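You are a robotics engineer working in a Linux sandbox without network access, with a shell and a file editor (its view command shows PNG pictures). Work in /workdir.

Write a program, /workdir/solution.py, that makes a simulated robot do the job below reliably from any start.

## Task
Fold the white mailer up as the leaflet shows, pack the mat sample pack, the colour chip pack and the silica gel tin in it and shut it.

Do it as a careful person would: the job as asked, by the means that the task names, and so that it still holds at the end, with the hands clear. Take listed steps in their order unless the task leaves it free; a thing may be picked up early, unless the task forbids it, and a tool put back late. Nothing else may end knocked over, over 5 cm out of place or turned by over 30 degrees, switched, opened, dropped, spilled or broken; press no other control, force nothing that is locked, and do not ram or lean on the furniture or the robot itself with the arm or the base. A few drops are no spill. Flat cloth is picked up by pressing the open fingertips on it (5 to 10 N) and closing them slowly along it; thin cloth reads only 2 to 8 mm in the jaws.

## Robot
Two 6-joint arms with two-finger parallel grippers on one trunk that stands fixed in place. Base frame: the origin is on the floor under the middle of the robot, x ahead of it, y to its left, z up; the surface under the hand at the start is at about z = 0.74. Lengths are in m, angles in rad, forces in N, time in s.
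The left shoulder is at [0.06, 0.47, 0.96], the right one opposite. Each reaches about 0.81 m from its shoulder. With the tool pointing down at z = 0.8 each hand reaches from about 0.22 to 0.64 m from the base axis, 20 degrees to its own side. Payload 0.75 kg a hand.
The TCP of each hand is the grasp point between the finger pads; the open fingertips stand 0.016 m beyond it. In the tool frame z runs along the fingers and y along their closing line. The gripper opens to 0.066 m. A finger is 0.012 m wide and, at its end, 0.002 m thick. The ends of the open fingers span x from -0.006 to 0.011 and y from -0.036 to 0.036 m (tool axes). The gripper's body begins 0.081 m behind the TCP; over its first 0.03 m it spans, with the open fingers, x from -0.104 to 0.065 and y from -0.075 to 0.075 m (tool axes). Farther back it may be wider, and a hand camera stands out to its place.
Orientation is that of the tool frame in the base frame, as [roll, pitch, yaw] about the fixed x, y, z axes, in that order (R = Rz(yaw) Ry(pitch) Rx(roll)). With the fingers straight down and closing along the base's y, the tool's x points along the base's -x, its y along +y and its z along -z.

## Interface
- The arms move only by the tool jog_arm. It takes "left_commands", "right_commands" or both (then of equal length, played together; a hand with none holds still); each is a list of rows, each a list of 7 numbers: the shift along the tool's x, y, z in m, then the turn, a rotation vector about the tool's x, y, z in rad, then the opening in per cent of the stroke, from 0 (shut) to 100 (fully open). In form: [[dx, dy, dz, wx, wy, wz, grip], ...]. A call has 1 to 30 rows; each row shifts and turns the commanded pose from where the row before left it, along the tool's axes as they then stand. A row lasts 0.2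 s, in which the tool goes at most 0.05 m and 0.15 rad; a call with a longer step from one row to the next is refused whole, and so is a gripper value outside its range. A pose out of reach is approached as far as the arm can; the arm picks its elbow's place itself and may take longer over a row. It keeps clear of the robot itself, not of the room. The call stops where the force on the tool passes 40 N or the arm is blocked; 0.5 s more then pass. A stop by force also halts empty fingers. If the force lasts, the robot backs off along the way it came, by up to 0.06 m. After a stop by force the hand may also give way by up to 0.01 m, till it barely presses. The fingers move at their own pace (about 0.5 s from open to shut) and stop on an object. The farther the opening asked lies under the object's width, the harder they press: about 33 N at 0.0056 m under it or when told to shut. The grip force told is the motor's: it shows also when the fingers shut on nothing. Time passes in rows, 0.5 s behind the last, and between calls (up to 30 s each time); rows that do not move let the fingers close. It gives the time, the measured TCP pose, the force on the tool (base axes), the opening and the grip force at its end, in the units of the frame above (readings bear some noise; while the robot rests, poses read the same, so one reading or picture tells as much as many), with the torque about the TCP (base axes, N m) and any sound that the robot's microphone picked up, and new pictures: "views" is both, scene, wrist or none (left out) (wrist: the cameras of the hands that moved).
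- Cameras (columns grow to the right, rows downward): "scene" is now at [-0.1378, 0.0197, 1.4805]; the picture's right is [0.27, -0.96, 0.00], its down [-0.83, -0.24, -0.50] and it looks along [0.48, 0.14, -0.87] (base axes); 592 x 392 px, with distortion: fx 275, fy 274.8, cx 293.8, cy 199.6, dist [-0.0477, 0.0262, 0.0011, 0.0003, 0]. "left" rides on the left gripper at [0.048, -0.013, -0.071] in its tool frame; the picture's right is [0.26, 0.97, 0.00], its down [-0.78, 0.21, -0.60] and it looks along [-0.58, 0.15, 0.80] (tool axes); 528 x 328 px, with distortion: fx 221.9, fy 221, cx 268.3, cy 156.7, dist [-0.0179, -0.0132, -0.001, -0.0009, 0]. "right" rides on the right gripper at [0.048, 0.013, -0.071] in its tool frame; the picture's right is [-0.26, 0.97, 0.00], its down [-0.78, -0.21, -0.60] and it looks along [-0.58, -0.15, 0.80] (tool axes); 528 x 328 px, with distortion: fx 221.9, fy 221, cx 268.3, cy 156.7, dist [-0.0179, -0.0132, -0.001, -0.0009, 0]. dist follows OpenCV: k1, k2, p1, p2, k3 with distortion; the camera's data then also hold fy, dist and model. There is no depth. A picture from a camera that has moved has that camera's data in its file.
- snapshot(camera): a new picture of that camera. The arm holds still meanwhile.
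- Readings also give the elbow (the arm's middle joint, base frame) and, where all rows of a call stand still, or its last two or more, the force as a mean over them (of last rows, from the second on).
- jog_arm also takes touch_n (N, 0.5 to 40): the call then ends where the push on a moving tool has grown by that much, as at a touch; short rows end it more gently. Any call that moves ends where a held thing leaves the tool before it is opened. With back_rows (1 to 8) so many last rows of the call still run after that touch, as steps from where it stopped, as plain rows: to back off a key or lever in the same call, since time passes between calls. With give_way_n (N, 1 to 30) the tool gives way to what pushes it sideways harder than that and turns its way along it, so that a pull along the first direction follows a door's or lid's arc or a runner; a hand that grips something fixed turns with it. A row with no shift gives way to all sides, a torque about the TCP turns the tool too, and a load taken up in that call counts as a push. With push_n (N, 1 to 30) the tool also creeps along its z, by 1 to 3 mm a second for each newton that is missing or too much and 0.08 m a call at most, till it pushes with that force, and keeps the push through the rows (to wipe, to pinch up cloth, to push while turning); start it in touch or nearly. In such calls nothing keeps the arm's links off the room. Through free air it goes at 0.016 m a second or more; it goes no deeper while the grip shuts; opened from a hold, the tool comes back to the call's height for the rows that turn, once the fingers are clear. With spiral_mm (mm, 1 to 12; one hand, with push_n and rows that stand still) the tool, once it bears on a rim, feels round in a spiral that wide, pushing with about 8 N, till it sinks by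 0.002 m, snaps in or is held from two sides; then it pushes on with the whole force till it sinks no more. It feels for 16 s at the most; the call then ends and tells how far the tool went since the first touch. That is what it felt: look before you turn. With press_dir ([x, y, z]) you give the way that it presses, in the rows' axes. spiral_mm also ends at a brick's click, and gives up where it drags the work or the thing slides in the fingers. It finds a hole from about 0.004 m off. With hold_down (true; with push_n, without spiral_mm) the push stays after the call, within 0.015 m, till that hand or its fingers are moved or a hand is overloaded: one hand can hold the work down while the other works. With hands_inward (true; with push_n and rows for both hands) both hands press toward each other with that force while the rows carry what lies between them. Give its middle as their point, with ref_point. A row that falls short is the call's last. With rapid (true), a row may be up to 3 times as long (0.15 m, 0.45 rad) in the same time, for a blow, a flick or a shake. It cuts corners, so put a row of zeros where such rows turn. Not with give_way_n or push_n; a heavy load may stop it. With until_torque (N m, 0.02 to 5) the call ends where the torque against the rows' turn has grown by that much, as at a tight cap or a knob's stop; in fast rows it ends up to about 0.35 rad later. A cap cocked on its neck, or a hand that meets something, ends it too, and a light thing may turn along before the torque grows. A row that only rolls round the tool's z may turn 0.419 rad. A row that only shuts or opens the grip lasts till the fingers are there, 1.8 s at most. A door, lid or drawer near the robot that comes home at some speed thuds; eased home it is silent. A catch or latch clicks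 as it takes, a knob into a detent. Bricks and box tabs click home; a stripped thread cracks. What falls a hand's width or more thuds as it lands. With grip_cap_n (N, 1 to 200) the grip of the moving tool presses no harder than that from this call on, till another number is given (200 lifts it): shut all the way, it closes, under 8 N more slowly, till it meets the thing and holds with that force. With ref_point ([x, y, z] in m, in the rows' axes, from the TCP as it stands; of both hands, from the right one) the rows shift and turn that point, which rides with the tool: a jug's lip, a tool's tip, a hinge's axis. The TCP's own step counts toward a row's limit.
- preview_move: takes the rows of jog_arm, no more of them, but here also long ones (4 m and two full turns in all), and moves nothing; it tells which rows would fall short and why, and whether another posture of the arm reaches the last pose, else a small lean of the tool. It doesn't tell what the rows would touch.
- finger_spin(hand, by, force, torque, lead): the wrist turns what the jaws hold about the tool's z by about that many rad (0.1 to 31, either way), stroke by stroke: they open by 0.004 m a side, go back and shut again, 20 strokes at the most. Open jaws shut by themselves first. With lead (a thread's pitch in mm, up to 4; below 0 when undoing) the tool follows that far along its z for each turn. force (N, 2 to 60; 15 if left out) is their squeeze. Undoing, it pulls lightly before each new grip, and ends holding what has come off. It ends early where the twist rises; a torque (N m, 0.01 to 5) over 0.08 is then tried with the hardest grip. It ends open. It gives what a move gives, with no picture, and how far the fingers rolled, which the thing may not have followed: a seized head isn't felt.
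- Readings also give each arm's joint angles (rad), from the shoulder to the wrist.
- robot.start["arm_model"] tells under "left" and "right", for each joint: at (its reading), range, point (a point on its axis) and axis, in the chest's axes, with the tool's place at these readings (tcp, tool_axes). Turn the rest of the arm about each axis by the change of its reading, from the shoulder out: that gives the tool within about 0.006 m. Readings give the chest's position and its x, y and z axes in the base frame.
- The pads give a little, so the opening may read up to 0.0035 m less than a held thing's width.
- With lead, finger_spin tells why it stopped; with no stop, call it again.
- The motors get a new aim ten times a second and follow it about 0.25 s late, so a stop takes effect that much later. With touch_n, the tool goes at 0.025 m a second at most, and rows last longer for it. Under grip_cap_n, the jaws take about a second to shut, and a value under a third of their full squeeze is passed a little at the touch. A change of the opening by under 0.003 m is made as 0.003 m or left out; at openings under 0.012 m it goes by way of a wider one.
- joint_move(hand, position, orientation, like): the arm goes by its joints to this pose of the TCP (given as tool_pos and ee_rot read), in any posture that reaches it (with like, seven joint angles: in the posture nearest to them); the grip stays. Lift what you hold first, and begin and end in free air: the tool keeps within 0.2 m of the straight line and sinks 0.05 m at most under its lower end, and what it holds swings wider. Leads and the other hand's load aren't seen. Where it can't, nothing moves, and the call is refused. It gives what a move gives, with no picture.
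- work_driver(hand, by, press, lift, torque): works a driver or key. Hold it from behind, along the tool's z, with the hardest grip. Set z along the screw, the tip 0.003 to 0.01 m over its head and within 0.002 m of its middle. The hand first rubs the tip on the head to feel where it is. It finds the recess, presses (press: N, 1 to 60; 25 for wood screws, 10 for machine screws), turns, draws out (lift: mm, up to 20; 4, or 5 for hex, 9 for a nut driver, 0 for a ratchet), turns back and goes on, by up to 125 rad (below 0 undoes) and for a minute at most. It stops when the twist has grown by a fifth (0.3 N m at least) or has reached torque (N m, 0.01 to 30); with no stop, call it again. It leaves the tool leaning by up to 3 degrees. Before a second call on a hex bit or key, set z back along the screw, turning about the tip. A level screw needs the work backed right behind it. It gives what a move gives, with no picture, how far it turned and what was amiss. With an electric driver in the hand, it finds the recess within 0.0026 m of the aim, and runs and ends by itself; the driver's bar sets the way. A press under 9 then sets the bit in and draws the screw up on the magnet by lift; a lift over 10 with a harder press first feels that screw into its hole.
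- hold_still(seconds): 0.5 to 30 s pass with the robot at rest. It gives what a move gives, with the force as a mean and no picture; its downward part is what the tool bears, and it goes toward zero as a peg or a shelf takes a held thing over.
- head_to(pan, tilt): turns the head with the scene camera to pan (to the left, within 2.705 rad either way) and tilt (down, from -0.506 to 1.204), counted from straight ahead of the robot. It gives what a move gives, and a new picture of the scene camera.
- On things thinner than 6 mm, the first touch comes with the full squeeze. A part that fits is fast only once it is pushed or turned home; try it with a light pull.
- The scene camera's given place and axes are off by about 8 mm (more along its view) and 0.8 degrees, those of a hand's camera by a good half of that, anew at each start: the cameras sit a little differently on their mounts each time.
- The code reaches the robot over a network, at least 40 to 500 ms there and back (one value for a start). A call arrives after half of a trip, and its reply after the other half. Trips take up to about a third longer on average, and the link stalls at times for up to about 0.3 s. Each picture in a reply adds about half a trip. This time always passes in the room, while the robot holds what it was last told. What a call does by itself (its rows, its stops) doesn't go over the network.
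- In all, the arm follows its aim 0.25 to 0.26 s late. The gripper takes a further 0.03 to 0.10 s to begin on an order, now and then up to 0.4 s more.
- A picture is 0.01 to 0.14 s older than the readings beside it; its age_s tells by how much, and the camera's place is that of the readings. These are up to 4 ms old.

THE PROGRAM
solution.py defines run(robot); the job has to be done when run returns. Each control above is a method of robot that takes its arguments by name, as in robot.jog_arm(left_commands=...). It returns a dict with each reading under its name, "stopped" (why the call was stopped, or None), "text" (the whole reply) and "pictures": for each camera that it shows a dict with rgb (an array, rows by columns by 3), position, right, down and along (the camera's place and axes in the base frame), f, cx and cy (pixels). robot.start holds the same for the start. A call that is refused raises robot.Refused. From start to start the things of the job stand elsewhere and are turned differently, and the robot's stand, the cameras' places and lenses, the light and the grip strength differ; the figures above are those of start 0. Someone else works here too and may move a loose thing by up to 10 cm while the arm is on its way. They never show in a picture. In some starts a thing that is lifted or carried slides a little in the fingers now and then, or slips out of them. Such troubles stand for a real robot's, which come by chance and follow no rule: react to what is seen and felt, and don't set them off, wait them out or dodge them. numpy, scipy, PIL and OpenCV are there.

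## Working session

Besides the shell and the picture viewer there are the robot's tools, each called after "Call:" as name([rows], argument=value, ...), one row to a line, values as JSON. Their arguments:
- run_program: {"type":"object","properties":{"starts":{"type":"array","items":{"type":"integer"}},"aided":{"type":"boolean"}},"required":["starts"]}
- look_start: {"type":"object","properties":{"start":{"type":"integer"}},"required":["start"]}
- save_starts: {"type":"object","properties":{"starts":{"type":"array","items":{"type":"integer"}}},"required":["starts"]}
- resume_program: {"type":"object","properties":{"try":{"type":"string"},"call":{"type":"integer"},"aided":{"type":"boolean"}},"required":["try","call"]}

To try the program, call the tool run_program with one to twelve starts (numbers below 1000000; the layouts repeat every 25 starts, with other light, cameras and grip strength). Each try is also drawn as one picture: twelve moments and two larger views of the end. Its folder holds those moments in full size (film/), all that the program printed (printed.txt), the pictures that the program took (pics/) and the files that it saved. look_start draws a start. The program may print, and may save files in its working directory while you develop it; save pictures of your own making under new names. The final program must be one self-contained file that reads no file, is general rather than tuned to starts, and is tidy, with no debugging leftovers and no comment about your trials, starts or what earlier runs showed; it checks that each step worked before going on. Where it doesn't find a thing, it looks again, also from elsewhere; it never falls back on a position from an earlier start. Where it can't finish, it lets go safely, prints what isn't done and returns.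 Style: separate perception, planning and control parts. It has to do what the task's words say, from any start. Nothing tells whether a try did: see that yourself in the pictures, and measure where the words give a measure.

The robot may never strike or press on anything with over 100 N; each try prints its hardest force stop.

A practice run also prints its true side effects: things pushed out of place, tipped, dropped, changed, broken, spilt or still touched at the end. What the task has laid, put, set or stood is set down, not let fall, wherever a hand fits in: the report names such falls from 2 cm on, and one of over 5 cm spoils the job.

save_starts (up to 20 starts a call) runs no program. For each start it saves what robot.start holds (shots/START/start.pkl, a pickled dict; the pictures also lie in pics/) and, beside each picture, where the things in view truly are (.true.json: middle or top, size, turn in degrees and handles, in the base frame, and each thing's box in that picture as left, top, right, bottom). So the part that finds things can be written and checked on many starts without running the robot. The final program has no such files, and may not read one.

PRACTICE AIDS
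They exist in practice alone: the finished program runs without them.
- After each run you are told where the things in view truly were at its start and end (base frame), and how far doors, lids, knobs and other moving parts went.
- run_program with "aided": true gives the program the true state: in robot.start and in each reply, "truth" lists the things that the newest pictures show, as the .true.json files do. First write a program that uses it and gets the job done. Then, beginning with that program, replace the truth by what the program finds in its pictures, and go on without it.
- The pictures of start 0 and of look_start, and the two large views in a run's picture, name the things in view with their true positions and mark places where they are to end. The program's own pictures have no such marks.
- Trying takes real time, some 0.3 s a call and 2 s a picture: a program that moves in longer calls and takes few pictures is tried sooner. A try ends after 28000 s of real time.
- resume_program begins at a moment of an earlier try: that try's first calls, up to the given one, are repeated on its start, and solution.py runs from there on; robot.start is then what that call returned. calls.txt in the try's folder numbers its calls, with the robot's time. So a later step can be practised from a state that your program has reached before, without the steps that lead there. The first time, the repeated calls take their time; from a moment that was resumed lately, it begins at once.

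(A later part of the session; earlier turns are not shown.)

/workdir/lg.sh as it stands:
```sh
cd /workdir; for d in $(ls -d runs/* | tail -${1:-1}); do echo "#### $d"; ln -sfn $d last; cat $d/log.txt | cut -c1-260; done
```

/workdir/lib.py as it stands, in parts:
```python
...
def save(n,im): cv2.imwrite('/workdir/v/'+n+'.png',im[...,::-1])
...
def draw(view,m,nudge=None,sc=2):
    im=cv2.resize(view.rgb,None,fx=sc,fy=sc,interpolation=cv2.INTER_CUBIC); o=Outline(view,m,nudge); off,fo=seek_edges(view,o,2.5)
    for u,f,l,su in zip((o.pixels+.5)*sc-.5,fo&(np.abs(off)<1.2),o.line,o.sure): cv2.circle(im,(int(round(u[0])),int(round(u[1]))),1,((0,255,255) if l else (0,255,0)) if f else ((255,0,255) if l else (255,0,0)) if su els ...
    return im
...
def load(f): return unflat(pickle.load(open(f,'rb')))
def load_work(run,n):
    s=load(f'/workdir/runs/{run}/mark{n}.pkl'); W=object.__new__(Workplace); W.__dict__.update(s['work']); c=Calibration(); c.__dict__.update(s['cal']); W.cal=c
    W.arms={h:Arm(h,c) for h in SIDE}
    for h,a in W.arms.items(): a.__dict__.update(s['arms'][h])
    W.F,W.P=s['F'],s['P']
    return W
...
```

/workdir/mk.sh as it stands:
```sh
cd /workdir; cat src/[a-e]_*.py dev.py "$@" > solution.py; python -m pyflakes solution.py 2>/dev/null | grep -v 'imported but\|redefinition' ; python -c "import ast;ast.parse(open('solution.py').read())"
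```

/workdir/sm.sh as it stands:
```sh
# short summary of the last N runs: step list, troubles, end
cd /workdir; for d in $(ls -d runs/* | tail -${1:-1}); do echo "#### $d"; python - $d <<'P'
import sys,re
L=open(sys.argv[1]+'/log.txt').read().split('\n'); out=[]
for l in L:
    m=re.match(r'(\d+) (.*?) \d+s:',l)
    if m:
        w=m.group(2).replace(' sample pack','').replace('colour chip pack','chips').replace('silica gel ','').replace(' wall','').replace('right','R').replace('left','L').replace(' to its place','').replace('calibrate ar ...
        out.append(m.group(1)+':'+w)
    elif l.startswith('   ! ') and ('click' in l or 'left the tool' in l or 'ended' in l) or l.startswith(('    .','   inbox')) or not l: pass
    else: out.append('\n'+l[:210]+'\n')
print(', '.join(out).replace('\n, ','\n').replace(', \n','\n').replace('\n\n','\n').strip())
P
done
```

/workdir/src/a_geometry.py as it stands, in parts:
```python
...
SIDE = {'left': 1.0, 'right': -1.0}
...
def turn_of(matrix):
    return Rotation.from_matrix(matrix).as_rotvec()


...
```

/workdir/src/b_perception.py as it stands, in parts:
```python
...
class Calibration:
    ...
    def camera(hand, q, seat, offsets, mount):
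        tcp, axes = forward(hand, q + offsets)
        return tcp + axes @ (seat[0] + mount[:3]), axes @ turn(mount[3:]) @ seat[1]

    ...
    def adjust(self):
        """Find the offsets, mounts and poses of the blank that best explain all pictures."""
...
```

```bash
cd /workdir; sh sm.sh 8
```

```text
#### runs/101_start0
0:cal, 20:set aside chips, 35:set aside mat, 53:set aside tin, 71:slide mailer, 84:slide mailer, 95:cal at bench, 121:start L, 148:start L, 176:start R, 205:start front, 234:prop back, 275:raise front, 310:raise front, 350:raise back, 389:raise back, 435:turn L ears in, 516:turn R ears in, 597:squares, 635:raise L side, 673:squares
   TROUBLE 706 the left hand does not reach all the way roll_side:2208 reach:2091 travel:1610 l e[0 -1 0] F[1 2 1] o66.0 g0.0 r e[0 0 0] F[0 1 18] o65.8 g0.0 [411,7,-93,t0] B=86 BE+=86 BE-=82 F=86 FE+=84 FE-=82
700:lock L side, 710:find mailer again
   TROUBLE 724 the left hand does not reach all the way roll_side:2208 reach:2091 travel:1610 l e[0 0 0] F[1 2 0] o66.0 g0.1 r e[0 0 0] F[-2 2 17] o65.6 g0.1 [411,7,-93,t0] B=86 BE+=86 BE-=82 F=86 FE+=84 FE-=82
718:lock L side, 728:find mailer again
   TROUBLE 742 the left hand does not reach all the way roll_side:2208 reach:2091 travel:1610 l e[0 -1 0] F[0 2 0] o66.0 g0.0 r e[0 0 0] F[1 1 15] o66.0 g0.1 [411,7,-93,t0] B=86 BE+=86 BE-=82 F=86 FE+=84 FE-=82
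736:lock L side, 746:find mailer again
   TROUBLE 760 the left hand does not reach all the way roll_side:2208 reach:2091 travel:1610 l e[0 -1 0] F[0 2 0] o66.0 g0.1 r e[0 0 0] F[0 0 17] o65.8 g0.0 [411,7,-93,t0] B=86 BE+=86 BE-=82 F=86 FE+=84 FE-=82
754:lock L side, 764:find mailer again
   TROUBLE 778 the left hand does not reach all the way roll_side:2208 reach:2091 travel:1610 l e[0 -1 0] F[0 1 0] o66.0 g0.0 r e[0 0 0] F[2 -1 15] o66.0 g0.1 [411,7,-93,t0] B=86 BE+=86 BE-=82 F=86 FE+=84 FE-=8
772:lock L side, 782:find mailer again
stop before lock the left side wall 790
calls 790 time 739 cpu 112
#### runs/101_start10
0:cal, 19:set aside mat, 33:set aside tin, 51:slide mailer, 64:cal at bench
   MOVED 110 white  [360.  -4. 742. -89.   0.] -> [367.   4. 742. -90.   0.]
90:start L, 119:start L, 149:start L, 178:start R, 205:start R, 231:start front, 259:prop back, 299:start front, 329:prop back, 369:start front, 398:prop back, 438:start front, 466:prop back, 506:start front, 533:prop back
stop before prop the back wall 573
calls 573 time 586 cpu 88
#### runs/101_start11
0:cal, 18:set aside mat, 35:set aside tin, 51:set aside chips, 66:slide mailer, 79:cal at bench, 105:slide mailer, 124:start L, 151:start L, 180:start L, 210:start L, 238:start R, 265:start front, 293:prop back, 333:slide mailer, 351:raise front, 387:raise front, 426:raise back, 469:raise back, 515:turn L ears in, 596:turn R ears in, 676:squares, 714:raise L side, 751:squares, 790:lock L side, 853:bend lid back, 883:raise R side
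   MOVED 961 white  [417.  -1. 742. -90.   0.] -> [425.  -1. 741. -90.   0.]
920:lock R side, 972:lock R side, 1034:pack mat, 1056:pack chips, 1080:pack tin, 1106:set lid upR
   MOVED 1146 white  [425.  -1. 741. -90.   0.] -> [423.  -9. 741. -91.   0.]
1133:turn wings in, 1161:bend tuck flap, 1189:shut lid, 1238:press lid home
END None
final [421,-10,-91,t0] B=91 F=89 lid=91 tuck=88 w+=89 w-=89 [425.  -9. 751.  88.   0.] [425. -10. 767. -91.   0.] [426.  -7. 783. -91.   0.]
calls 1256 time 1330 cpu 157
#### runs/101_start14
0:cal, 20:set aside chips
   MOVED 51 mat sa [ 541. -278.  748. -102.    0.] -> [ 499. -299.  748.  -75.    0.]
   TROUBLE 51 a move ended early: stopped in row 8 (right hand): the held thing left the tool; the commanded pose is now the measured  set_aside:1916 carry:1883 l e[0 -1 -1] F[0 1 1] o66.0 g0.0 r e[0 0 0] F[0 -
37:set aside mat, 55:find mailer again, 57:find mat, 61:set aside mat, 75:set aside tin, 93:slide mailer, 104:cal at bench
   MOVED 149 white  [411.   8. 742. -92.   0.] -> [420.   3. 742. -91.   0.]
130:start L, 158:start R, 188:start front, 215:prop back, 256:raise front, 291:raise front, 331:raise front, 367:raise back, 411:raise back
   MOVED 483 white  [420.   3. 742. -91.   0.] -> [428.  -1. 741. -94.   0.]
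   MOVED 488 white  [428.  -1. 741. -94.   0.] -> [436.  -6. 742. -99.   0.]
457:turn L ears in, 542:slide mailer, 563:turn L ears in, 641:turn R ears in, 722:squares, 757:raise L side, 797:lock L side, 860:bend lid back, 887:raise R side
   MOVED 929 white  [419.   0. 741. -93.   0.] -> [421.  -8. 741. -92.   0.]
925:lock R side, 990:pack mat, 1016:pack chips, 1038:pack tin
   MOVED 1077 white  [421.  -8. 741. -92.   0.] -> [425. -16. 742. -92.   0.]
1064:set lid upR, 1093:slide mailer, 1116:turn wings in, 1146:bend tuck flap
   TROUBLE 1204 a move ended early: stopped in row 2 (right hand): the held thing left the tool; the commanded pose is now the measured  shut_lid:2329 creep:2577 creep:1038 l e[0 0 0] F[-1 -1 0] o66.0 g0.0 r e[
1175:shut lid, 1212:find mailer again
   MOVED 1222 white  [422.  -3. 741. -92.   0.] -> [430.  -9. 741. -93.   0.]
   MOVED 1223 white  [430.  -9. 741. -93.   0.] -> [444. -18. 741. -96.   0.]
   MOVED 1223 mat sa [424.  -9. 751. -92.   0.] -> [445. -23. 751. -96.   0.]
   MOVED 1234 white  [444. -18. 741. -96.   0.] -> [453. -57. 741. -89.   0.]
   MOVED 1234 mat sa [445. -23. 751. -96.   0.] -> [452. -55. 751. -90.   0.]
   MOVED 1235 white  [453. -57. 741. -89.   0.] -> [461. -62. 741. -89.   0.]
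   MOVED 1235 mat sa [452. -55. 751. -90.   0.] -> [460. -59. 751. -90.   0.]
   ! 1236 stopped in row 5 (left hand): the force on the tool passed its limit at 40 N (the readings are from after the stop); the commanded pose is now the measured one
   TROUBLE 1236 a move ended early: stopped in row 5 (left hand): the force on the tool passed its limit at 40 N (the readings are from  prop_back:2114 hold:1646 l e[0 0 0] F[3 1 0] o0.0 g0.2 r e[4 0 1] F[1 -2 
1219:prop back
   MOVED 1250 mat sa [460. -59. 751. -90.   0.] -> [ 431.  -70.  751. -105.    0.]
   TROUBLE 1266 the mailer cannot be made out survey:1756 l e[1 0 1] F[-1 -1 0] o66.0 gNone r e[1 -1 -1] F[-2 1 0] o65.5 gNone [429,-73,-105,t0] B=89 F=89 lid=34 tuck=60 w+=86 w-=87
1244:find mailer again
stop before find the mailer again 1270
calls 1270 time 1204 cpu 145
#### runs/101_start15
0:cal, 18:set aside mat, 35:slide mailer, 48:cal at bench, 74:start L, 102:start L
   MOVED 153 white  [410.   6. 742. -91.   0.] -> [414.  -2. 742. -91.   0.]
132:start L, 161:start R, 191:start front, 219:prop back, 259:raise front, 295:raise front, 332:raise back, 371:raise back, 417:turn L ears in, 497:turn R ears in, 576:squares, 616:raise L side, 653:squares
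   TROUBLE 697 the left hand does not reach all the way roll_side:2208 reach:2091 travel:1610 l e[0 0 0] F[1 2 0] o65.8 g0.0 r e[0 0 0] F[0 1 16] o65.5 g0.1 [415,2,-89,t0] B=88 BE+=84 BE-=84 F=86 FE+=84 FE-=83 
691:lock L side, 701:find mailer again
   TROUBLE 715 the left hand does not reach all the way roll_side:2208 reach:2091 travel:1610 l e[1 -1 0] F[0 2 0] o65.8 g0.0 r e[0 0 0] F[-1 0 14] o66.0 g0.0 [415,3,-89,t0] B=88 BE+=84 BE-=84 F=86 FE+=84 FE-=8
709:lock L side, 719:find mailer again
   TROUBLE 733 the left hand does not reach all the way roll_side:2208 reach:2091 travel:1610 l e[1 0 0] F[0 1 1] o65.8 g0.0 r e[0 0 0] F[-1 2 16] o66.0 g0.2 [416,3,-89,t0] B=88 BE+=84 BE-=84 F=86 FE+=84 FE-=83
727:lock L side, 737:find mailer again
   TROUBLE 751 the left hand does not reach all the way roll_side:2208 reach:2091 travel:1610 l e[0 0 -1] F[0 2 0] o65.8 g0.1 r e[0 0 -1] F[1 -1 16] o66.0 g0.1 [416,3,-89,t0] B=88 BE+=84 BE-=84 F=86 FE+=84 FE-=
745:lock L side, 755:find mailer again
   TROUBLE 769 the left hand does not reach all the way roll_side:2208 reach:2091 travel:1610 l e[0 0 -1] F[1 1 0] o65.8 g0.0 r e[0 0 0] F[0 0 16] o65.9 g0.0 [416,3,-89,t0] B=88 BE+=84 BE-=84 F=86 FE+=84 FE-=83
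763:lock L side, 773:find mailer again
stop before lock the left side wall 781
calls 781 time 745 cpu 97
#### runs/101_start17
0:cal, 20:set aside mat, 37:slide mailer, 50:cal at bench, 76:slide mailer, 96:start L, 122:start R, 152:start front, 182:slide mailer, 202:slide mailer, 219:prop back, 262:slide mailer, 280:raise front
   MOVED 335 white  [422.  -2. 741. -90.   0.] -> [431.  -1. 742. -85.   0.]
316:raise front, 353:raise front
   TROUBLE 395 the right hand does not reach all the way raise_back:2144 reach:2091 travel:1610 l e[0 0 -1] F[3 1 24] o0.0 g24.0 r e[0 -1 0] F[-1 2 0] o65.9 g0.1 [433,0,-84,t0] B=39 F=88 FE+=-13 FE-=-13 i+=17 i
389:raise back, 399:find mailer again, 408:slide mailer
   MOVED 449 white  [431.  -1. 742. -85.   0.] -> [423.  -2. 745. -89.   2.]
429:raise back, 471:raise back, 517:turn L ears in, 602:turn R ears in, 687:squares, 726:raise L side, 763:squares, 797:lock L side, 859:bend lid back
   MOVED 894 white  [423.  -2. 745. -89.   2.] -> [424. -10. 741. -91.   0.]
889:raise R side, 927:lock R side, 990:pack mat, 1014:pack chips, 1042:pack tin, 1069:set lid upR
   MOVED 1111 white  [424. -10. 741. -91.   0.] -> [432. -11. 741. -91.   0.]
1097:turn wings in, 1124:bend tuck flap, 1155:shut lid
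   MOVED 1233 white  [432. -11. 741. -91.   0.] -> [441. -14. 741. -85.   0.]
   MOVED 1235 mat sa [436. -15. 751. -87.   0.] -> [446. -17. 751. -82.   0.]
1206:shut lid
   MOVED 1260 mat sa [446. -17. 751. -82.   0.] -> [456. -10. 751. -81.   0.]
   MOVED 1263 mat sa [456. -10. 751. -81.   0.] -> [446. -12. 751. -89.   0.]
   MOVED 1267 mat sa [446. -12. 751. -89.   0.] -> [443.  -4. 751. -90.   0.]
1255:slide mailer
   MOVED 1284 mat sa [443.  -4. 751. -90.   0.] -> [452. -11. 751. -92.   0.]
   MOVED 1292 mat sa [452. -11. 751. -92.   0.] -> [429. -11. 751. -77.   0.]
1277:slide mailer
   MOVED 1308 mat sa [429. -11. 751. -77.   0.] -> [437.  -4. 751. -75.   0.]
   MOVED 1316 mat sa [437.  -4. 751. -75.   0.] -> [424.   4. 751. -92.   0.]
1301:slide mailer, 1325:press lid home, 1338:press lid home
END None
final [426,9,-94,t0] B=91 F=89 lid=92 tuck=88 w+=88 w-=88 [425.   4. 751. -92.   0.] [428. -15. 767.  89.   0.] [430. -11. 783. -91.   0.]
calls 1353 time 1384 cpu 169
#### runs/101_start18
0:cal, 22:set aside tin
   TROUBLE 41 the mat sample pack is not where it was set_aside:1915 pick_up:1859 look_at_pack:1794 l e[0 -1 -1] F[1 2 1] o66.1 gNone r e[1 0 1] F[2 -6 1] o66.1 gNone [352,3,-94,t0] 
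37:set aside mat, 45:find mailer again, 47:find mat, 50:set aside mat, 70:slide mailer, 83:cal at bench, 109:start L, 155:start L, 200:start L, 236:start L, 281:start L, 315:start L, 360:start L
   MOVED 427 white  [386.   2. 742. -92.   0.] -> [389.  10. 742. -89.   0.]
405:start L
END start the left inner wall
final [387,10,-89,t0]  [ 436. -369.  748.  178.    0.] [281. 351. 748. 123.   0.] [ 496.  374.  748. -174.    0.]
calls 454 time 438 cpu 69
#### runs/101_start19
0:cal, 20:set aside mat, 36:slide mailer, 49:cal at bench, 75:start L, 102:start R, 130:start front, 159:prop back, 199:slide mailer
   MOVED 237 white  [411.   4. 741. -90.   0.] -> [424.   0. 744. -89.   2.]
   ! 237 stopped in row 1 (left hand): the force on the tool passed its limit at 40 N (the readings are from after the stop); the commanded pose is now the measured one
   TROUBLE 237 a move ended early: stopped in row 1 (left hand): the force on the tool passed its limit at 40 N (the readings are from  raise_front:2132 overbend:2099 creep:2577 creep:1038 l e[0 0 0] F[0 0 4] o
220:raise front, 245:find mailer again, 252:slide mailer, 270:raise front
   ! 333 stopped in row 1 (left hand): the force on the tool passed its limit at 40 N (the readings are from after the stop); the commanded pose is now the measured one
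   TROUBLE 333 a move ended early: stopped in row 1 (left hand): the force on the tool passed its limit at 40 N (the readings are from  raise_front:2132 overbend:2099 creep:2577 creep:1038 l e[0 0 0] F[0 1 0] o
   MOVED 334 white  [424.   0. 744. -89.   2.] -> [456.   9. 742. -80.   0.]
306:raise front, 341:find mailer again, 359:slide mailer
   ! 403 stopped in row 1 (left hand): the force on the tool passed its limit at 40 N (the readings are from after the stop); the commanded pose is now the measured one
   TROUBLE 403 a move ended early: stopped in row 1 (left hand): the force on the tool passed its limit at 40 N (the readings are from  raise_front:2132 overbend:2099 creep:2577 creep:1038 l e[0 0 0] F[-1 0 0] 
   MOVED 404 white  [428.   3. 741. -87.   0.] -> [439.   7. 741. -85.   0.]
   MOVED 405 white  [439.   7. 741. -85.   0.] -> [451.   9. 742. -82.   0.]
380:raise front, 411:find mailer again, 418:slide mailer, 438:raise back
   MOVED 515 white  [429.   4. 741. -88.   0.] -> [417.   0. 742. -90.   0.]
479:raise back, 527:turn L ears in, 609:turn R ears in, 686:squares, 725:squares, 751:raise L side
   MOVED 836 white  [417.   0. 742. -90.   0.] -> [418.   8. 741. -90.   0.]
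   MOVED 837 white  [418.   8. 741. -90.   0.] -> [414.  -2. 741. -89.   0.]
791:lock L side, 847:squares
   TROUBLE 921 a move ended early: stopped in row 1 (left hand): the held thing left the tool; the commanded pose is now the measured o roll_side:2212 l e[0 0 0] F[2 1 1] o28.1 g0.4 r e[0 0 0] F[0 -1 5] o65.4 g
884:lock L side, 929:find mailer again, 937:squares, 975:lock L side, 1031:squares, 1066:lock L side
stop before square the walls 1122
calls 1122 time 1094 cpu 150
```

```bash
cd /workdir
grep "start left\|start right\|start front" runs/101_start*/log.txt | cut -c10-150 | sed 's/ inner wall//;s/.log.txt//' 
cat > exp.py <<'E'
RESUME=[('101_start18',109)]; STEPS=1; TRACE=('start',); ONLY=('inner','top','outer')
E
sh mk.sh exp.py
```

```text
start0:121 start left 18s:  [414,2,-94,t0]  | d(-2,2,1)  1000/1149
start0:148 start left 28s:  [415,1,-93,t0] i-=17 | d(-2,2,-0)  977/1143
start0:176 start right 27s:  [416,1,-94,t0] i+=16 i-=17 | d(-3,2,0)  1016/1142
start0:205 start front wall 26s:  [416,1,-94,t0] F=15 i+=16 i-=17 | d(-2,3,0)  961/1099
start10:90 start left 30s:  [367,4,-90,t0]  | d(2,-1,-1)  1029/1161
start10:119 start left 30s:  [367,4,-91,t0]  | d(2,-1,0)  1030/1160
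start10:149 start left 29s:  [368,3,-90,t0] i-=16 | d(1,-1,-1)  1031/1160
start10:178 start right 17s:  [369,6,-90,t0] i-=16 | d(2,-1,-1)  1000/1146
start10:205 start right 27s:  [369,7,-90,t0] i+=17 i-=16 | d(2,-1,-1)  1004/1152
start10:231 start front wall 28s:  [369,7,-90,t0] F=16 i+=17 i-=16 | d(2,-1,-0)  981/1134
start10:299 start front wall 28s:  [370,7,-90,t0] F=22 i+=17 i-=16 | d(2,-1,-0)  983/1128
start10:369 start front wall 30s:  [370,8,-90,t0] F=23 i+=17 i-=16 | d(2,-1,-0)  978/1123
start10:438 start front wall 29s:  [371,8,-90,t0] F=23 i+=17 i-=16 | d(1,-1,-0)  985/1126
start10:506 start front wall 27s:  [371,8,-90,t0] F=24 i+=17 i-=16 | d(1,-0,-0)  978/1134
start11:124 start left 27s:  [376,-2,-90,t0]  | d(1,2,0)  992/1206
start11:151 start left 30s:  [377,-4,-90,t0]  | d(1,2,0)  995/1202
start11:180 start left 29s:  [378,-6,-90,t0]  | d(1,2,0)  974/1201
start11:210 start left 29s:  [378,-7,-90,t0] i-=17 | d(2,2,0)  978/1207
start11:238 start right 30s:  [379,-6,-90,t0] i+=16 i-=17 | d(1,1,0)  1000/1216
start11:265 start front wall 31s:  [380,-6,-90,t0] F=16 i+=16 i-=17 | d(1,2,0)  911/1162
start14:130 start left 31s:  [420,3,-91,t0] i-=17 | d(2,-2,0)  1020/1158
start14:158 start right 28s:  [419,1,-91,t0] i+=16 i-=17 | d(2,-2,0)  1024/1155
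start14:188 start front wall 26s:  [420,2,-91,t0] F=16 i+=16 i-=17 | d(2,-2,0)  947/1126
start15:74 start left 27s:  [413,-1,-90,t0]  | d(-2,3,-0)  1040/1188
start15:102 start left 32s:  [413,0,-90,t0]  | d(-2,3,-0)  1030/1192
start15:132 start left 32s:  [414,-2,-91,t0] i-=17 | d(-2,2,0)  1019/1188
start15:161 start right 30s:  [415,-1,-90,t0] i+=16 i-=17 | d(-2,2,-1)  1015/1187
start15:191 start front wall 26s:  [415,0,-90,t0] F=16 i+=16 i-=17 | d(-1,2,-1)  981/1138
start17:96 start left 31s:  [377,-2,-90,t0] i-=17 | d(-6,3,1)  927/1189
start17:122 start right 35s:  [377,-2,-90,t0] i+=17 i-=17 | d(-6,3,1) tuck:33 898/1117
start17:152 start front wall 31s:  [377,-2,-89,t0] F=16 i+=17 i-=17 | d(-5,3,-0) tuck:37 851/1067
start18:109 start left 47s:  [392,-2,-90,t0]  | d(3,-1,-0)  525/1182 536/1193
start18:155 start left 42s:  [392,0,-90,t0]  | d(3,-1,-0)  529/1188 537/1193
start18:200 start left 28s:  [392,0,-90,t0]  | d(2,-1,-0)  541/1184
start18:236 start left 41s:  [391,3,-90,t0]  | d(3,-1,-0)  530/1189 511/1188
start18:281 start left 27s:  [391,6,-90,t0]  | d(2,-0,-0)  537/1188
start18:315 start left 44s:  [389,7,-89,t0]  | d(3,-1,-1)  532/1186 529/1190
start18:360 start left 40s:  [389,8,-89,t0]  | d(2,-0,-1)  533/1186 542/1188
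start18:405 start left 43s:  [387,10,-89,t0]  | d(3,-1,-0)  527/1186 539/1190
start19:75 start left 28s:  [400,4,-88,t0] i-=17 | d(-1,0,-0)  1046/1201
start19:102 start right 32s:  [400,5,-88,t0] i+=16 i-=17 | d(-1,0,-0)  1006/1202
start19:130 start front wall 31s:  [401,6,-88,t0] F=15 i+=16 i-=17 | d(-1,-0,-0)  984/1157
```

Call:
resume_program(try="101_start18", call=109, aided=true)

```text
start 18: the program ran to its end; ended at 275 s after 44 calls; force stops 0; side effects: none; picture: runs/102_start18/film.png
truly, at the start (base frame, m): white mailer middle [0.352, 0.003, 0.741], turned -94.0 degrees; mat sample pack middle [0.623, -0.295, 0.748], turned 3.0 degrees; white mailer inside top [0.356, 0.003, 0.743], turned -94.0 degrees; colour chip pack middle [0.281, 0.351, 0.748], turned 123.0 degrees; silica gel tin middle [0.416, 0.298, 0.748], turned 15.0 degrees; white mailer left front ear middle [0.279, 0.127, 0.741], turned to -0.0 degrees (shut 90.0, open 0.0); white mailer left wall top middle [0.364, 0.166, 0.741], turned to 0.0 degrees (shut 90.0, open 0.0); white mailer left outer wall middle [0.361, 0.132, 0.741], turned to -0.0 degrees (shut 90.0, open 0.0); white mailer left inner wall middle [0.366, 0.199, 0.741], turned to 0.0 degrees (shut 90.0, open 0.0); white mailer right front ear middle [0.262, -0.108, 0.741], turned to -0.0 degrees (shut 90.0, open 0.0); white mailer front wall middle [0.269, 0.009, 0.741], turned to 0.0 degrees (shut 90.0, open 0.0); white mailer right outer wall middle [0.342, -0.125, 0.741], turned to -0.0 degrees (shut 90.0, open 0.0); white mailer right wall top middle [0.34, -0.159, 0.741], turned to 0.0 degrees (shut 90.0, open 0.0); white mailer left back ear middle [0.442, 0.115, 0.741], turned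 to 0.0 degrees (shut 90.0, open 0.0); white mailer right inner wall middle [0.337, -0.192, 0.741], turned to 0.0 degrees (shut 90.0, open 0.0); white mailer right back ear middle [0.424, -0.12, 0.741], turned to 0.0 degrees (shut 90.0, open 0.0)
truly, at the end (base frame, m): white mailer middle [0.392, 0.001, 0.742], turned -90.0 degrees; mat sample pack middle [0.436, -0.369, 0.748], turned 178.0 degrees; white mailer inside top [0.396, 0.001, 0.743], turned -90.0 degrees; colour chip pack middle [0.281, 0.351, 0.748], turned 123.0 degrees; silica gel tin middle [0.496, 0.374, 0.748], turned -174.0 degrees; white mailer right front ear middle [0.311, -0.118, 0.742], turned to 0.0 degrees (shut 90.0, open 0.0); white mailer left front ear middle [0.31, 0.118, 0.742], turned to 0.0 degrees (shut 90.0, open 0.0); white mailer front wall middle [0.309, 0.0, 0.742], turned to 0.0 degrees (shut 90.0, open 0.0); white mailer right outer wall middle [0.392, -0.128, 0.742], turned to 0.0 degrees (shut 90.0, open 0.0); white mailer left outer wall middle [0.391, 0.13, 0.742], turned to 0.1 degrees (shut 90.0, open 0.0); white mailer right wall top middle [0.392, -0.162, 0.742], turned to 0.0 degrees (shut 90.0, open 0.0); white mailer left wall top middle [0.391, 0.163, 0.742], turned to -0.9 degrees (shut 90.0, open 0.0); white mailer right inner wall middle [0.392, -0.196, 0.742], turned to -0.0 degrees (shut 90.0, open 0.0); white mailer left inner wall middle [0.391, 0.197, 0.742], turned to 0.8 degrees (shut 90.0, open 0.0); white mailer right back ear middle [0.474, -0.117, 0.742], turned to 0.0 degrees (shut 90.0, open 0.0); white mailer left back ear middle [0.473, 0.119, 0.742], turned to 0.0 degrees (shut 90.0, open 0.0)
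truly, parts that move: white mailer left front ear turns from 90 (shut) to 0 (open) degrees: -0 at the start, -0 to -0 on the way, 0 at the end; white mailer left wall top turns from 90 (shut) to 0 (open) degrees: 0 at the start, -0.9 to 0 on the way, -0.9 at the end; white mailer left outer wall turns from 90 (shut) to 0 (open) degrees: -0 at the start, -0 to 0.1 on the way, 0.1 at the end; white mailer left inner wall turns from 90 (shut) to 0 (open) degrees: 0 at the start, 0 to 1 on the way, 0.8 at the end; white mailer right front ear turns from 90 (shut) to 0 (open) degrees: -0 at the start, -0 to -0 on the way, 0 at the end; white mailer front wall turns from 90 (shut) to 0 (open) degrees: 0 at the start, 0 to 0 on the way, 0 at the end; white mailer right outer wall turns from 90 (shut) to 0 (open) degrees: -0 at the start, -0 to -0 on the way, 0 at the end; white mailer right wall top turns from 90 (shut) to 0 (open) degrees: 0 at the start, 0 to 0 on the way, 0 at the end
```

```bash
cd /workdir; sh lg.sh 1
```

```text
#### runs/102_start18
    . 111 pinch_up:2058 l e[0 0 1] F[-2 -3 1] o66.1 g0.0 [392,-3,-90,t0] 
    . 113 pinch_up:2060 l e[1 1 1] F[1 1 1] o66.1 g0.1 [392,-3,-90,t0] 
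    . 114 pinch_up:2061 l e[0 0 0] F[0 -1 2] o66.1 g0.1 [392,-3,-90,t0] 
    . 115 pinch_up:2062 l e[0 0 6] F[-3 -3 16] o66.1 g0.1 [392,-3,-90,t0] 
    . 116 pinch_up:2063 l e[0 -1 0] F[1 1 13] o65.5 g0.0 [392,-3,-90,t0] 
    . 117 pinch_up:2063 l e[0 0 0] F[2 1 29] o65.2 g0.1 [392,-3,-90,t0] 
    . 118 pinch_up:2066 l e[0 0 0] F[-2 -3 24] o65.5 g0.0 [392,-3,-90,t0] 
    . 119 pinch_up:2066 l e[0 0 0] F[-2 -1 24] o65.5 g0.1 [392,-3,-90,t0] 
    . 120 pinch_up:2066 l e[-1 1 0] F[0 -1 23] o65.5 g0.1 [392,-3,-90,t0] 
    . 121 pinch_up:2066 l e[-1 1 0] F[-1 -2 23] o65.5 g0.0 [392,-3,-90,t0] 
    . 122 pinch_up:2066 l e[-1 1 1] F[-1 -1 23] o65.5 g0.2 [392,-3,-90,t0] 
    . 123 pinch_up:2066 l e[-1 2 1] F[-1 0 22] o65.5 g0.1 [392,-3,-90,t0] 
    . 124 pinch_up:2066 l e[-1 2 1] F[-1 0 24] o65.5 g0.0 [392,-3,-90,t0] 
    . 125 pinch_up:2066 l e[-1 2 1] F[-1 -1 23] o65.5 g0.0 [392,-3,-90,t0] 
    . 126 pinch_up:2066 l e[-1 2 1] F[-1 0 23] o65.5 g0.1 [392,-3,-90,t0] 
    . 127 pinch_up:2066 l e[-1 2 1] F[0 0 23] o65.5 g0.1 [392,-3,-90,t0] 
    . 128 pinch_up:2066 l e[-1 3 1] F[-1 -1 22] o65.5 g0.0 [392,-3,-90,t0] 
    . 129 pinch_up:2066 l e[-1 3 1] F[-1 -2 24] o65.8 g0.0 [392,-3,-90,t0] 
    . 130 pinch_up:2073 l e[-5 0 0] F[-7 -5 27] o59.6 g5.6 [393,0,-90,t0] 
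    . 131 pinch_up:2078 l e[1 10 8] F[-1 5 24] o56.6 g0.0 [393,0,-90,t0] 
    . 133 pinch_up:2083 l e[0 0 2] F[-1 0 0] o66.1 g0.0 [392,1,-90,t0] 
    . 134 pinch_up:2085 l e[0 0 0] F[0 2 -2] o66.1 g0.1 [392,1,-90,t0] 
109 start left inner wall 34s:  [392,1,-90,t0]  | d(3,-1,-0)  533/1191 528/1185
stop before start the left inner wall 153
calls 153 time 34 cpu 7
```

```bash
cd /workdir; head -12 runs/101_start18/log.txt | cut -c1-200; ls runs/101_start18/*.pkl | tr '\n' ' ' | sed 's/runs.101_start18.//g'; cat > t3.py <<'E'
from lib import *
f=sorted(glob.glob('runs/102_start18/survey*.pkl'))[0]; d=load(f)
ims=[draw(v,d['got'],sc=1) for v in d['views']]
im=np.vstack([np.hstack(ims[:2]),np.hstack(ims[2:4])]); save('a',cv2.resize(im,None,fx=1.5,fy=1.5))
for r,n in (('101_start18',109),('101_start11',124),('101_start10',90),('101_start15',74),('101_start14',130),('101_start19',75),('101_start0',121)):
    W=load_work(r,n); c=W.cal
    print(r,{h:(c.offsets[h]*1000).round() for h in SIDE})
print(c.__dict__.keys())
E
python t3.py; awk '/^class Calibration/,0' src/b_perception.py
```

```text
0 calibrate arms 29s: foot [708.7 690.  667.3] ['m', 'c', 's'] [6] [352,3,-94,t0]  | d(-6,6,-0) 
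22 set aside silica gel tin 12s: true[ 496  374  748 -174    0] d(-2,10,-5)
   TROUBLE 41 the mat sample pack is not where it was set_aside:1915 pick_up:1859 look_at_pack:1794 l e[0 -1 -1] F[1 2 1] o66.1 gNone r e[1 0 1] F[2 -6 1] o66.1 gNone [352,3,-94,t0] 
37 set aside mat sample pack 6s: true[ 623 -295  748    3    0]
45 find mailer again 2s:  [352,3,-94,t0]  | d(-6,6,-0) 
47 find mat sample pack 3s: true[ 623 -295  748    3    0] d(4,-5,1)
50 set aside mat sample pack 14s: true[ 436 -369  748  178    0] d(1,-4,2)
70 slide mailer to its place 15s:  [392,-3,-90,t0]  | d(-4,7,0) 
83 calibrate arms at bench 39s: foot [708.7 690.  667.3] ['c', 's', 'm'] [6, 10] [392,-3,-90,t0]  | d(2,-0,-0) 
109 start left inner wall 47s:  [392,-2,-90,t0]  | d(3,-1,-0)  525/1182 536/1193
155 start left inner wall 42s:  [392,0,-90,t0]  | d(3,-1,-0)  529/1188 537/1193
200 start left inner wall 28s:  [392,0,-90,t0]  | d(2,-1,-0)  541/1184
mark0.pkl mark109.pkl mark155.pkl mark200.pkl mark22.pkl mark236.pkl mark281.pkl mark315.pkl mark360.pkl mark37.pkl mark405.pkl mark45.pkl mark47.pkl mark50.pkl mark70.pkl mark83.pkl survey144.pkl survey155.pkl survey189.pkl survey200.pkl survey236.pkl survey270.pkl survey281.pkl survey315.pkl survey349.pkl survey360.pkl survey394.pkl survey405.pkl survey439.pkl survey450.pkl 101_start18 {'left': array([-14., -10.,  -0.,  26.,  -3.,  22.]), 'right': array([-9.,  1.,  1., 13.,  3.,  9.])}
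101_start11 {'left': array([-5.,  4.,  1., -2.,  0., 13.]), 'right': array([ 12.,  -1.,   2.,  -7., -23.,  27.])}
101_start10 {'left': array([  1.,   1.,   3.,  16., -24.,  39.]), 'right': array([  2.,   6.,  -6., -12.,   7.,  21.])}
101_start15 {'left': array([  6.,  -4.,  10., -21.,  -8.,  15.]), 'right': array([ -7.,   3.,  -6.,  28.,  12., -13.])}
101_start14 {'left': array([ 17.,   4.,  -5., -26., -20.,  -6.]), 'right': array([ 27.,   9., -12., -73.,  -2.,  -5.])}
101_start19 {'left': array([-13.,   0.,   2.,  40.,  -4.,  44.]), 'right': array([-12.,  -2.,   4.,  30.,   7.,  10.])}
101_start0 {'left': array([-19.,  -3.,   8.,  44.,  14., -47.]), 'right': array([-21., -12.,  15.,  79., -12., -29.])}
dict_keys(['offsets', 'mounts', 'finger_fits', 'blanks', 'series'])
class Calibration:
    """What the motors cannot tell: each joint's offset, and how each camera sits on its hand.

    It is learnt from series of pictures, during each of which the flat blank lies still.
    """

    OFFSET_DOUBT = np.array([12, 16, 14, 30, 25, 25]) * 1e-3

    def __init__(self):
        self.offsets = {hand: np.zeros(6) for hand in SIDE}
        self.mounts = {hand: np.zeros(6) for hand in SIDE}
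        self.finger_fits = {hand: [] for hand in SIDE}
        self.blanks, self.series = [], []

    @staticmethod
    def camera(hand, q, seat, offsets, mount):
        tcp, axes = forward(hand, q + offsets)
        return tcp + axes @ (seat[0] + mount[:3]), axes @ turn(mount[3:]) @ seat[1]

    def view(self, hand, picture, q, seat, doubt=(1.2 * MM, 0.007)):
        return View(picture, *self.camera(hand, q, seat, self.offsets[hand], self.mounts[hand]), doubt)

    def begin_series(self, blank):
        self.blanks.append(blank)
        self.series.append([])

    def drop_series(self):
        del self.blanks[-1], self.series[-1]
        self.adjust()

    def add(self, hand, picture, q, seat, opening):
        """Take in a picture of the flat blank. Tells whether it was of use."""
        view = self.view(hand, picture, q, seat, (15 * MM, 0.06))
        seen = find_mailer(view, self.blanks[-1], 0.13)[0]
        fit = Fit([view], seen, doubt=(1e-6, 1e-6), widths=(18, 12, 8, 5, 3, 3))
        if fit.agreeing < 70 or fit.share < 0.5:
            return False
        self.finger_fits[hand].append(fit_fingers(View(picture, *seat), opening))
        place, axes = view.pose(fit.nudges[0])
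        spread = np.linalg.inv(fit.information[3:, 3:]) + np.diag(np.repeat([0.8 * MM, 0.003], 3) ** 2)
        weight = np.linalg.cholesky(np.linalg.inv(spread)).T
        self.series[-1].append((hand, q, seat, seen.axes.T @ (place - seen.origin), seen.axes.T @ axes,
                                weight @ np.kron(np.eye(2), seen.axes)))
        self.adjust()
        return True

    def adjust(self):
        """Find the offsets, mounts and poses of the blank that best explain all pictures."""
        def unpack(values):
            return (dict(zip(SIDE, values[:24].reshape(2, 2, 6))),
                    [blank.placed(*(change + [blank.x, blank.y, blank.yaw]))
                     for blank, change in zip(self.blanks, values[24:].reshape(-1, 3))])

        def residuals(values):
            arms, blanks = unpack(values)
            errors = [values[24:] / 0.04]
            for hand, (offsets, mount) in arms.items():
                errors += [offsets / self.OFFSET_DOUBT, priors[hand][1] @ (mount - priors[hand][0])]
            for blank, sightings in zip(blanks, self.series):
                for hand, q, seat, seen_place, seen_axes, weight in sightings:
                    place, axes = self.camera(hand, q, seat, *arms[hand])
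                    errors.append(weight @ np.r_[blank.axes.T @ (place - blank.origin) - seen_place,
                                                 turn_of(blank.axes.T @ axes @ seen_axes.T)])
            return np.concatenate(errors)

        priors = {}
        for hand, fits in self.finger_fits.items():
            fits = fits or [(np.zeros(6), np.diag(np.repeat([3.5 * MM, 0.006], 3) ** -2.0))]
            priors[hand] = (np.median([nudge for nudge, _ in fits], 0),
                            np.linalg.cholesky(np.mean([information for _, information in fits], 0)).T)
        start = np.concatenate([np.r_[self.offsets[hand], self.mounts[hand]] for hand in SIDE]
                               + [np.zeros(3 * len(self.blanks))])
        arms, self.blanks = unpack(least_squares(residuals, start, loss='soft_l1', f_scale=2.0, x_scale=0.01,
                                                 max_nfev=8).x)
        for hand, (offsets, mount) in arms.items():
            self.offsets[hand], self.mounts[hand] = offsets, mount
```

View /workdir/v/a.png

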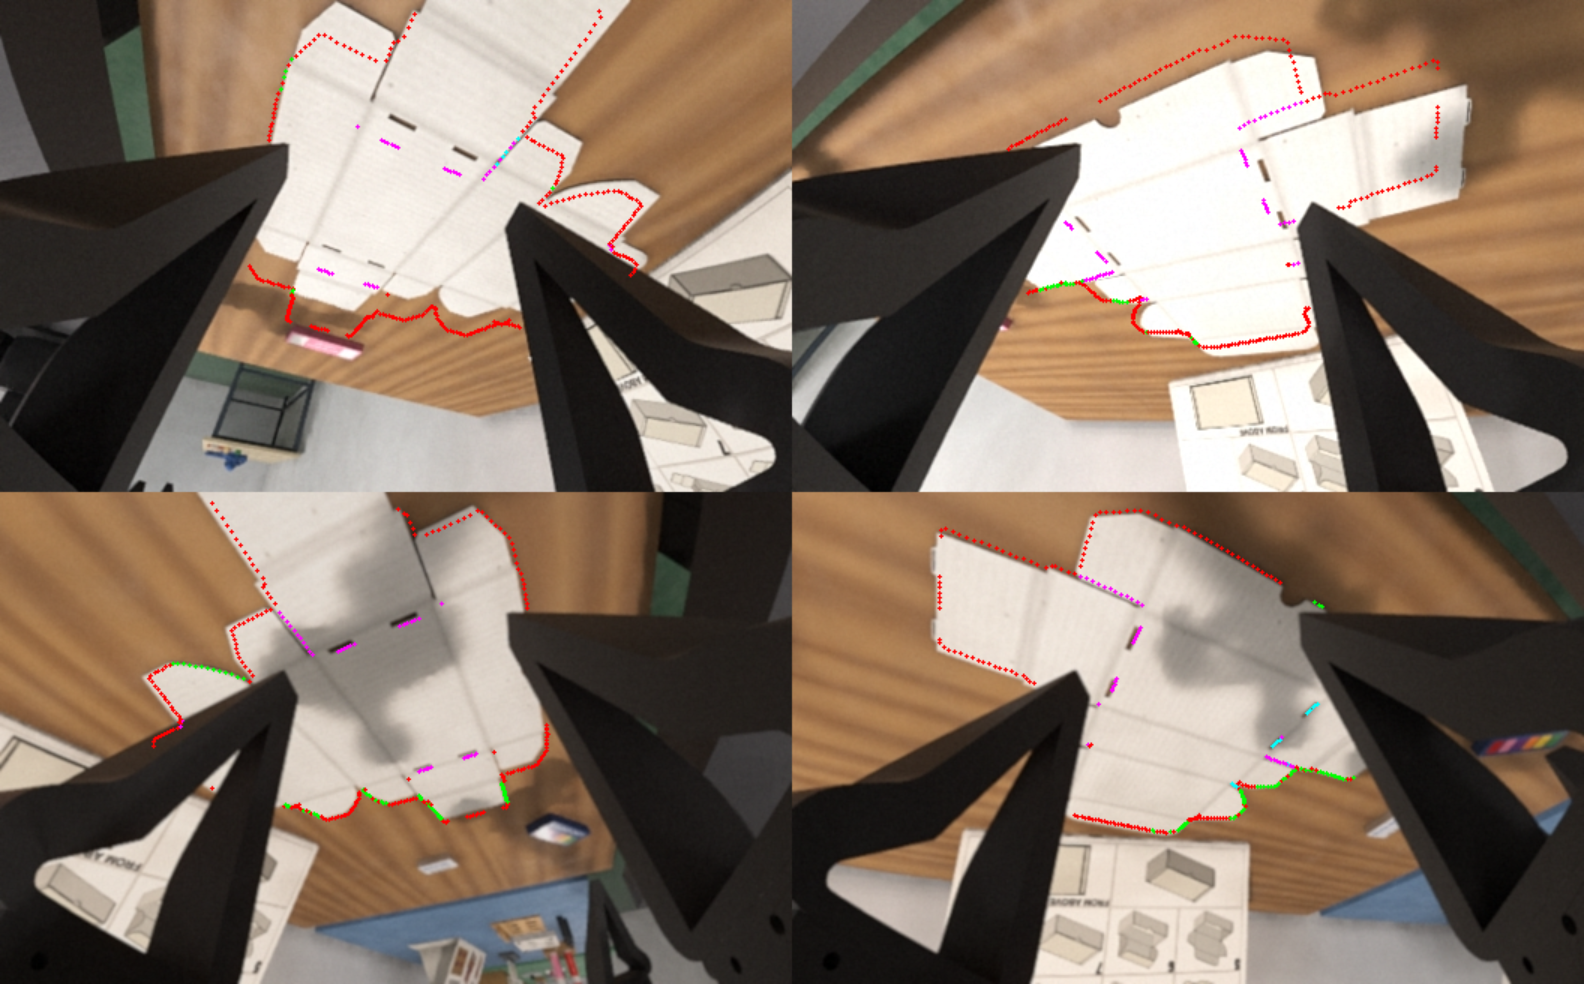

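```bash
cd /workdir; cat > t4.py <<'E'
from lib import *
np.set_printoptions(precision=1,suppress=True,linewidth=200)
def show(c):
    for h in SIDE: print(h,'off',c.offsets[h]*1000,'mount',c.mounts[h]*1000)
    for blank,S in zip(c.blanks,c.series):
        for hand,q,seat,sp,sa,w in S:
            p,a=c.camera(hand,q,seat,c.offsets[hand],c.mounts[hand])
            e=np.r_[blank.axes.T@(p-blank.origin)-sp,turn_of(blank.axes.T@a@sa.T)]
            print(' ',hand[0],q.round(1),e*1000,np.linalg.norm(w@e).round(1))
if __name__=='__main__':
    W=load_work('101_start18',109); c=W.cal; show(c)
    for h in SIDE: print(h,np.array([n*1000 for n,_ in c.finger_fits[h]]))
    for i in range(5): c.adjust()
    show(c)
E
python t4.py; awk '/^def fit_fingers/,/^class Calibration/' src/b_perception.py
```

```text
left off [-13.9 -10.3  -0.4  26.2  -2.5  21.8] mount [ -0.5  -0.9   3.3   2.   -2.1 -19. ]
right off [-9.1  0.5  0.8 13.3  2.8  8.8] mount [-5.   0.2 -2.1 -2.2 -1.7  4.2]
  l [ 1.   0.4  1.6 -0.   1.1  0.1] [ -1.3   4.    1.7  40.2  74.4 -23.8] 28.4
  l [ 0.9  0.4  1.7 -0.3  0.5 -2. ] [  7.    1.9   4.8  26.1  70.1 -23.7] 22.7
  l [1.  0.5 1.5 0.3 0.7 2. ] [  6.3  -4.1  -3.7  28.6  64.6 -33.3] 23.7
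  r [ 1.   0.5  1.5 -0.   1.1  0.1] [ -0.9  -0.6   0.   15.1 -10.   -4.4] 5.4
  r [ 0.6  0.6  1.4  0.5  0.8 -2.6] [-0.4 -0.6 -1.1  6.7 -5.1 -3.1] 3.3
  r [ 1.2  0.7  1.2 -0.4  0.9  2.5] [-2.4 -0.7  0.9  4.8  3.  -1.5] 3.7
  l [ 0.8  0.5  1.5 -0.3  0.6 -2. ] [ 3.2  2.2  3.7 24.3 53.9 -5.9] 14.5
  l [0.9 0.6 1.3 0.2 0.7 2. ] [  6.6  -3.9  -3.5  31.5  66.4 -24.6] 23.2
  l [ 0.7  0.5  1.7  0.3  0.8 -1. ] [  0.7  -0.2   3.3  -0.3  76.4 -44.7] 28.5
  l [ 0.7  0.5  1.6  0.1  0.8 -1.3] [  2.1   0.9   4.9  16.9  78.5 -29.7] 28.0
  l [ 1.1  0.6  1.3 -0.1  0.9  1.3] [  2.7   1.6  -1.6  51.6  58.3 -15.3] 25.1
  r [ 0.8  0.5  1.5 -0.3  0.6 -2. ] [-0.7 -0.3  0.2 12.1  4.1 -0.1] 4.1
  r [0.9 0.6 1.3 0.2 0.8 2. ] [-2.7 -1.6 -0.9  3.5 -8.2  2.1] 3.9
  r [ 0.7  0.5  1.7  0.3  0.8 -1. ] [ -0.5  -0.5  -0.5   9.  -13.4  -1.1] 5.1
  r [ 0.7  0.5  1.6  0.1  0.8 -1.2] [-0.1 -0.7 -0.8 15.8 -6.4 -2.1] 5.6
  r [ 1.1  0.6  1.3 -0.1  0.9  1.3] [-2.2 -0.6 -0.7  7.7 -9.6 -2.7] 4.3
left [[ 0.  -1.2  2.6  1.8  1.3 -8.3]
 [-1.1  0.6  3.   2.6 -1.7 -7.7]
 [ 0.3  0.2  3.3  1.  -0.4 -6.5]
 [-1.1  0.3  3.   2.2 -1.9 -9. ]
 [ 0.2  0.2  3.2  1.6  0.7 -7.8]
 [-0.8 -1.2  3.3 -0.8 -1.8 -9. ]
 [-1.3 -0.9  3.1  3.5 -2.4 -9.3]
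 [ 0.8 -0.3  2.6  0.8  1.4 -6.4]]
right [[-3.   0.8 -3.1 -5.3  2.1 -0.9]
 [-5.8 -0.3 -2.3 -3.8 -3.1 -0.6]
 [-4.  -0.8 -2.4 -3.3  0.2 -1.6]
 [-6.3 -0.6 -2.3 -5.4  2.2 -2.8]
 [-4.1 -1.  -2.1 -5.2 -0.7  0.3]
 [-5.2  0.9 -1.2 -5.3 -3.5 -1.9]
 [-5.1  2.5 -2.  -8.7 -2.8  8.3]
 [-3.5  0.3 -2.1 -5.8 -1.8  0.4]]
left off [-29.5 -13.8  17.2 122.2 -46.2 -13. ] mount [ -0.2  -0.4   3.3  -2.1  -4.4 -10.1]
right off [-19.8  -8.6  15.4  30.8  -0.   -2.9] mount [-4.4 -0.3 -2.1 -7.8 -4.  -2.2]
  l [ 1.   0.4  1.6 -0.   1.1  0.1] [-0.1 -0.4 -0.7 -0.5 -0.4 -2.6] 1.2
  l [ 0.9  0.4  1.7 -0.3  0.5 -2. ] [ 0.4 -0.  -0.1 -1.1  2.2 -0.4] 0.8
  l [1.  0.5 1.5 0.3 0.7 2. ] [ 1.1 -0.  -0.   2.9  1.9  1.4] 1.4
  r [ 1.   0.5  1.5 -0.   1.1  0.1] [ 0.5 -0.2  0.6 -3.4 -0.1  0.9] 1.4
  r [ 0.6  0.6  1.4  0.5  0.8 -2.6] [-0.1  0.4 -0.1  0.7 -1.9 -1.5] 1.0
  r [ 1.2  0.7  1.2 -0.4  0.9  2.5] [-1.7  0.5  0.7 -1.6 -0.6  2.2] 2.4
  l [ 0.8  0.5  1.5 -0.3  0.6 -2. ] [ -3.1   1.8  -1.4  -6.7 -14.7   9.4] 4.1
  l [0.9 0.6 1.3 0.2 0.7 2. ] [ 1.5  0.5  0.5  1.9  1.  -0. ] 1.8
  l [ 0.7  0.5  1.7  0.3  0.8 -1. ] [-0.4 -0.4  0.8 -2.5  4.4  1.9] 2.0
  l [ 0.7  0.5  1.6  0.1  0.8 -1.3] [-0.1 -0.8  0.3  1.5  2.2  0.6] 1.3
  l [ 1.1  0.6  1.3 -0.1  0.9  1.3] [ 1.4  0.3 -0.  -1.1  0.2 -2.6] 1.9
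  r [ 0.8  0.5  1.5 -0.3  0.6 -2. ] [ 0.5  0.7  0.  -0.2  0.6 -1.4] 1.0
  r [0.9 0.6 1.3 0.2 0.8 2. ] [-2.3 -0.4  0.1  2.9 -3.1  0.2] 2.5
  r [ 0.7  0.5  1.7  0.3  0.8 -1. ] [ 0.3 -0.6 -0.2 -1.4 -1.6 -1.1] 1.1
  r [ 0.7  0.5  1.6  0.1  0.8 -1.2] [ 0.8 -0.5 -0.8  1.6  0.5 -0.6] 1.5
  r [ 1.1  0.6  1.3 -0.1  0.9  1.3] [-1.3  0.2  0.  -1.1 -1.9  0.4] 1.4
def fit_fingers(view, opening):
    """The nudge of a hand's camera that lays the open fingers on their outline.

    The view's pose is given in the tool frame. Gives the nudge and its information.
    """
    dark = -gaussian_filter(np.minimum(view.rgb.max(2), 0.55 * view.white).astype(np.float32), 0.8)
    nudge, sigmas = np.zeros(6), np.repeat([3.5 * MM, 0.006], 3)
    for width in (16, 10, 6, 3, 3):
        finds = []
        for corners in (finger_corners(opening, side) for side in (1, -1)):
            mixes, *edges, _ = seek_hull(view, corners, dark, width, 14, nudge, lambda i, j: min(i, j) < 4)
            finds.append((mixes @ corners, *edges))
        points, targets, normals = map(np.vstack, zip(*finds))
        if len(points) < 30:
            return np.zeros(6), np.diag(sigmas ** -2.0)
        nudge, information = solve(lambda n: np.sum((view.project(points, n) - targets) * normals, 1),
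                                   nudge, sigmas, width / 3)
    return nudge, information


# ----------------------------------------------------------------------- calibrating a hand

class Calibration:
```

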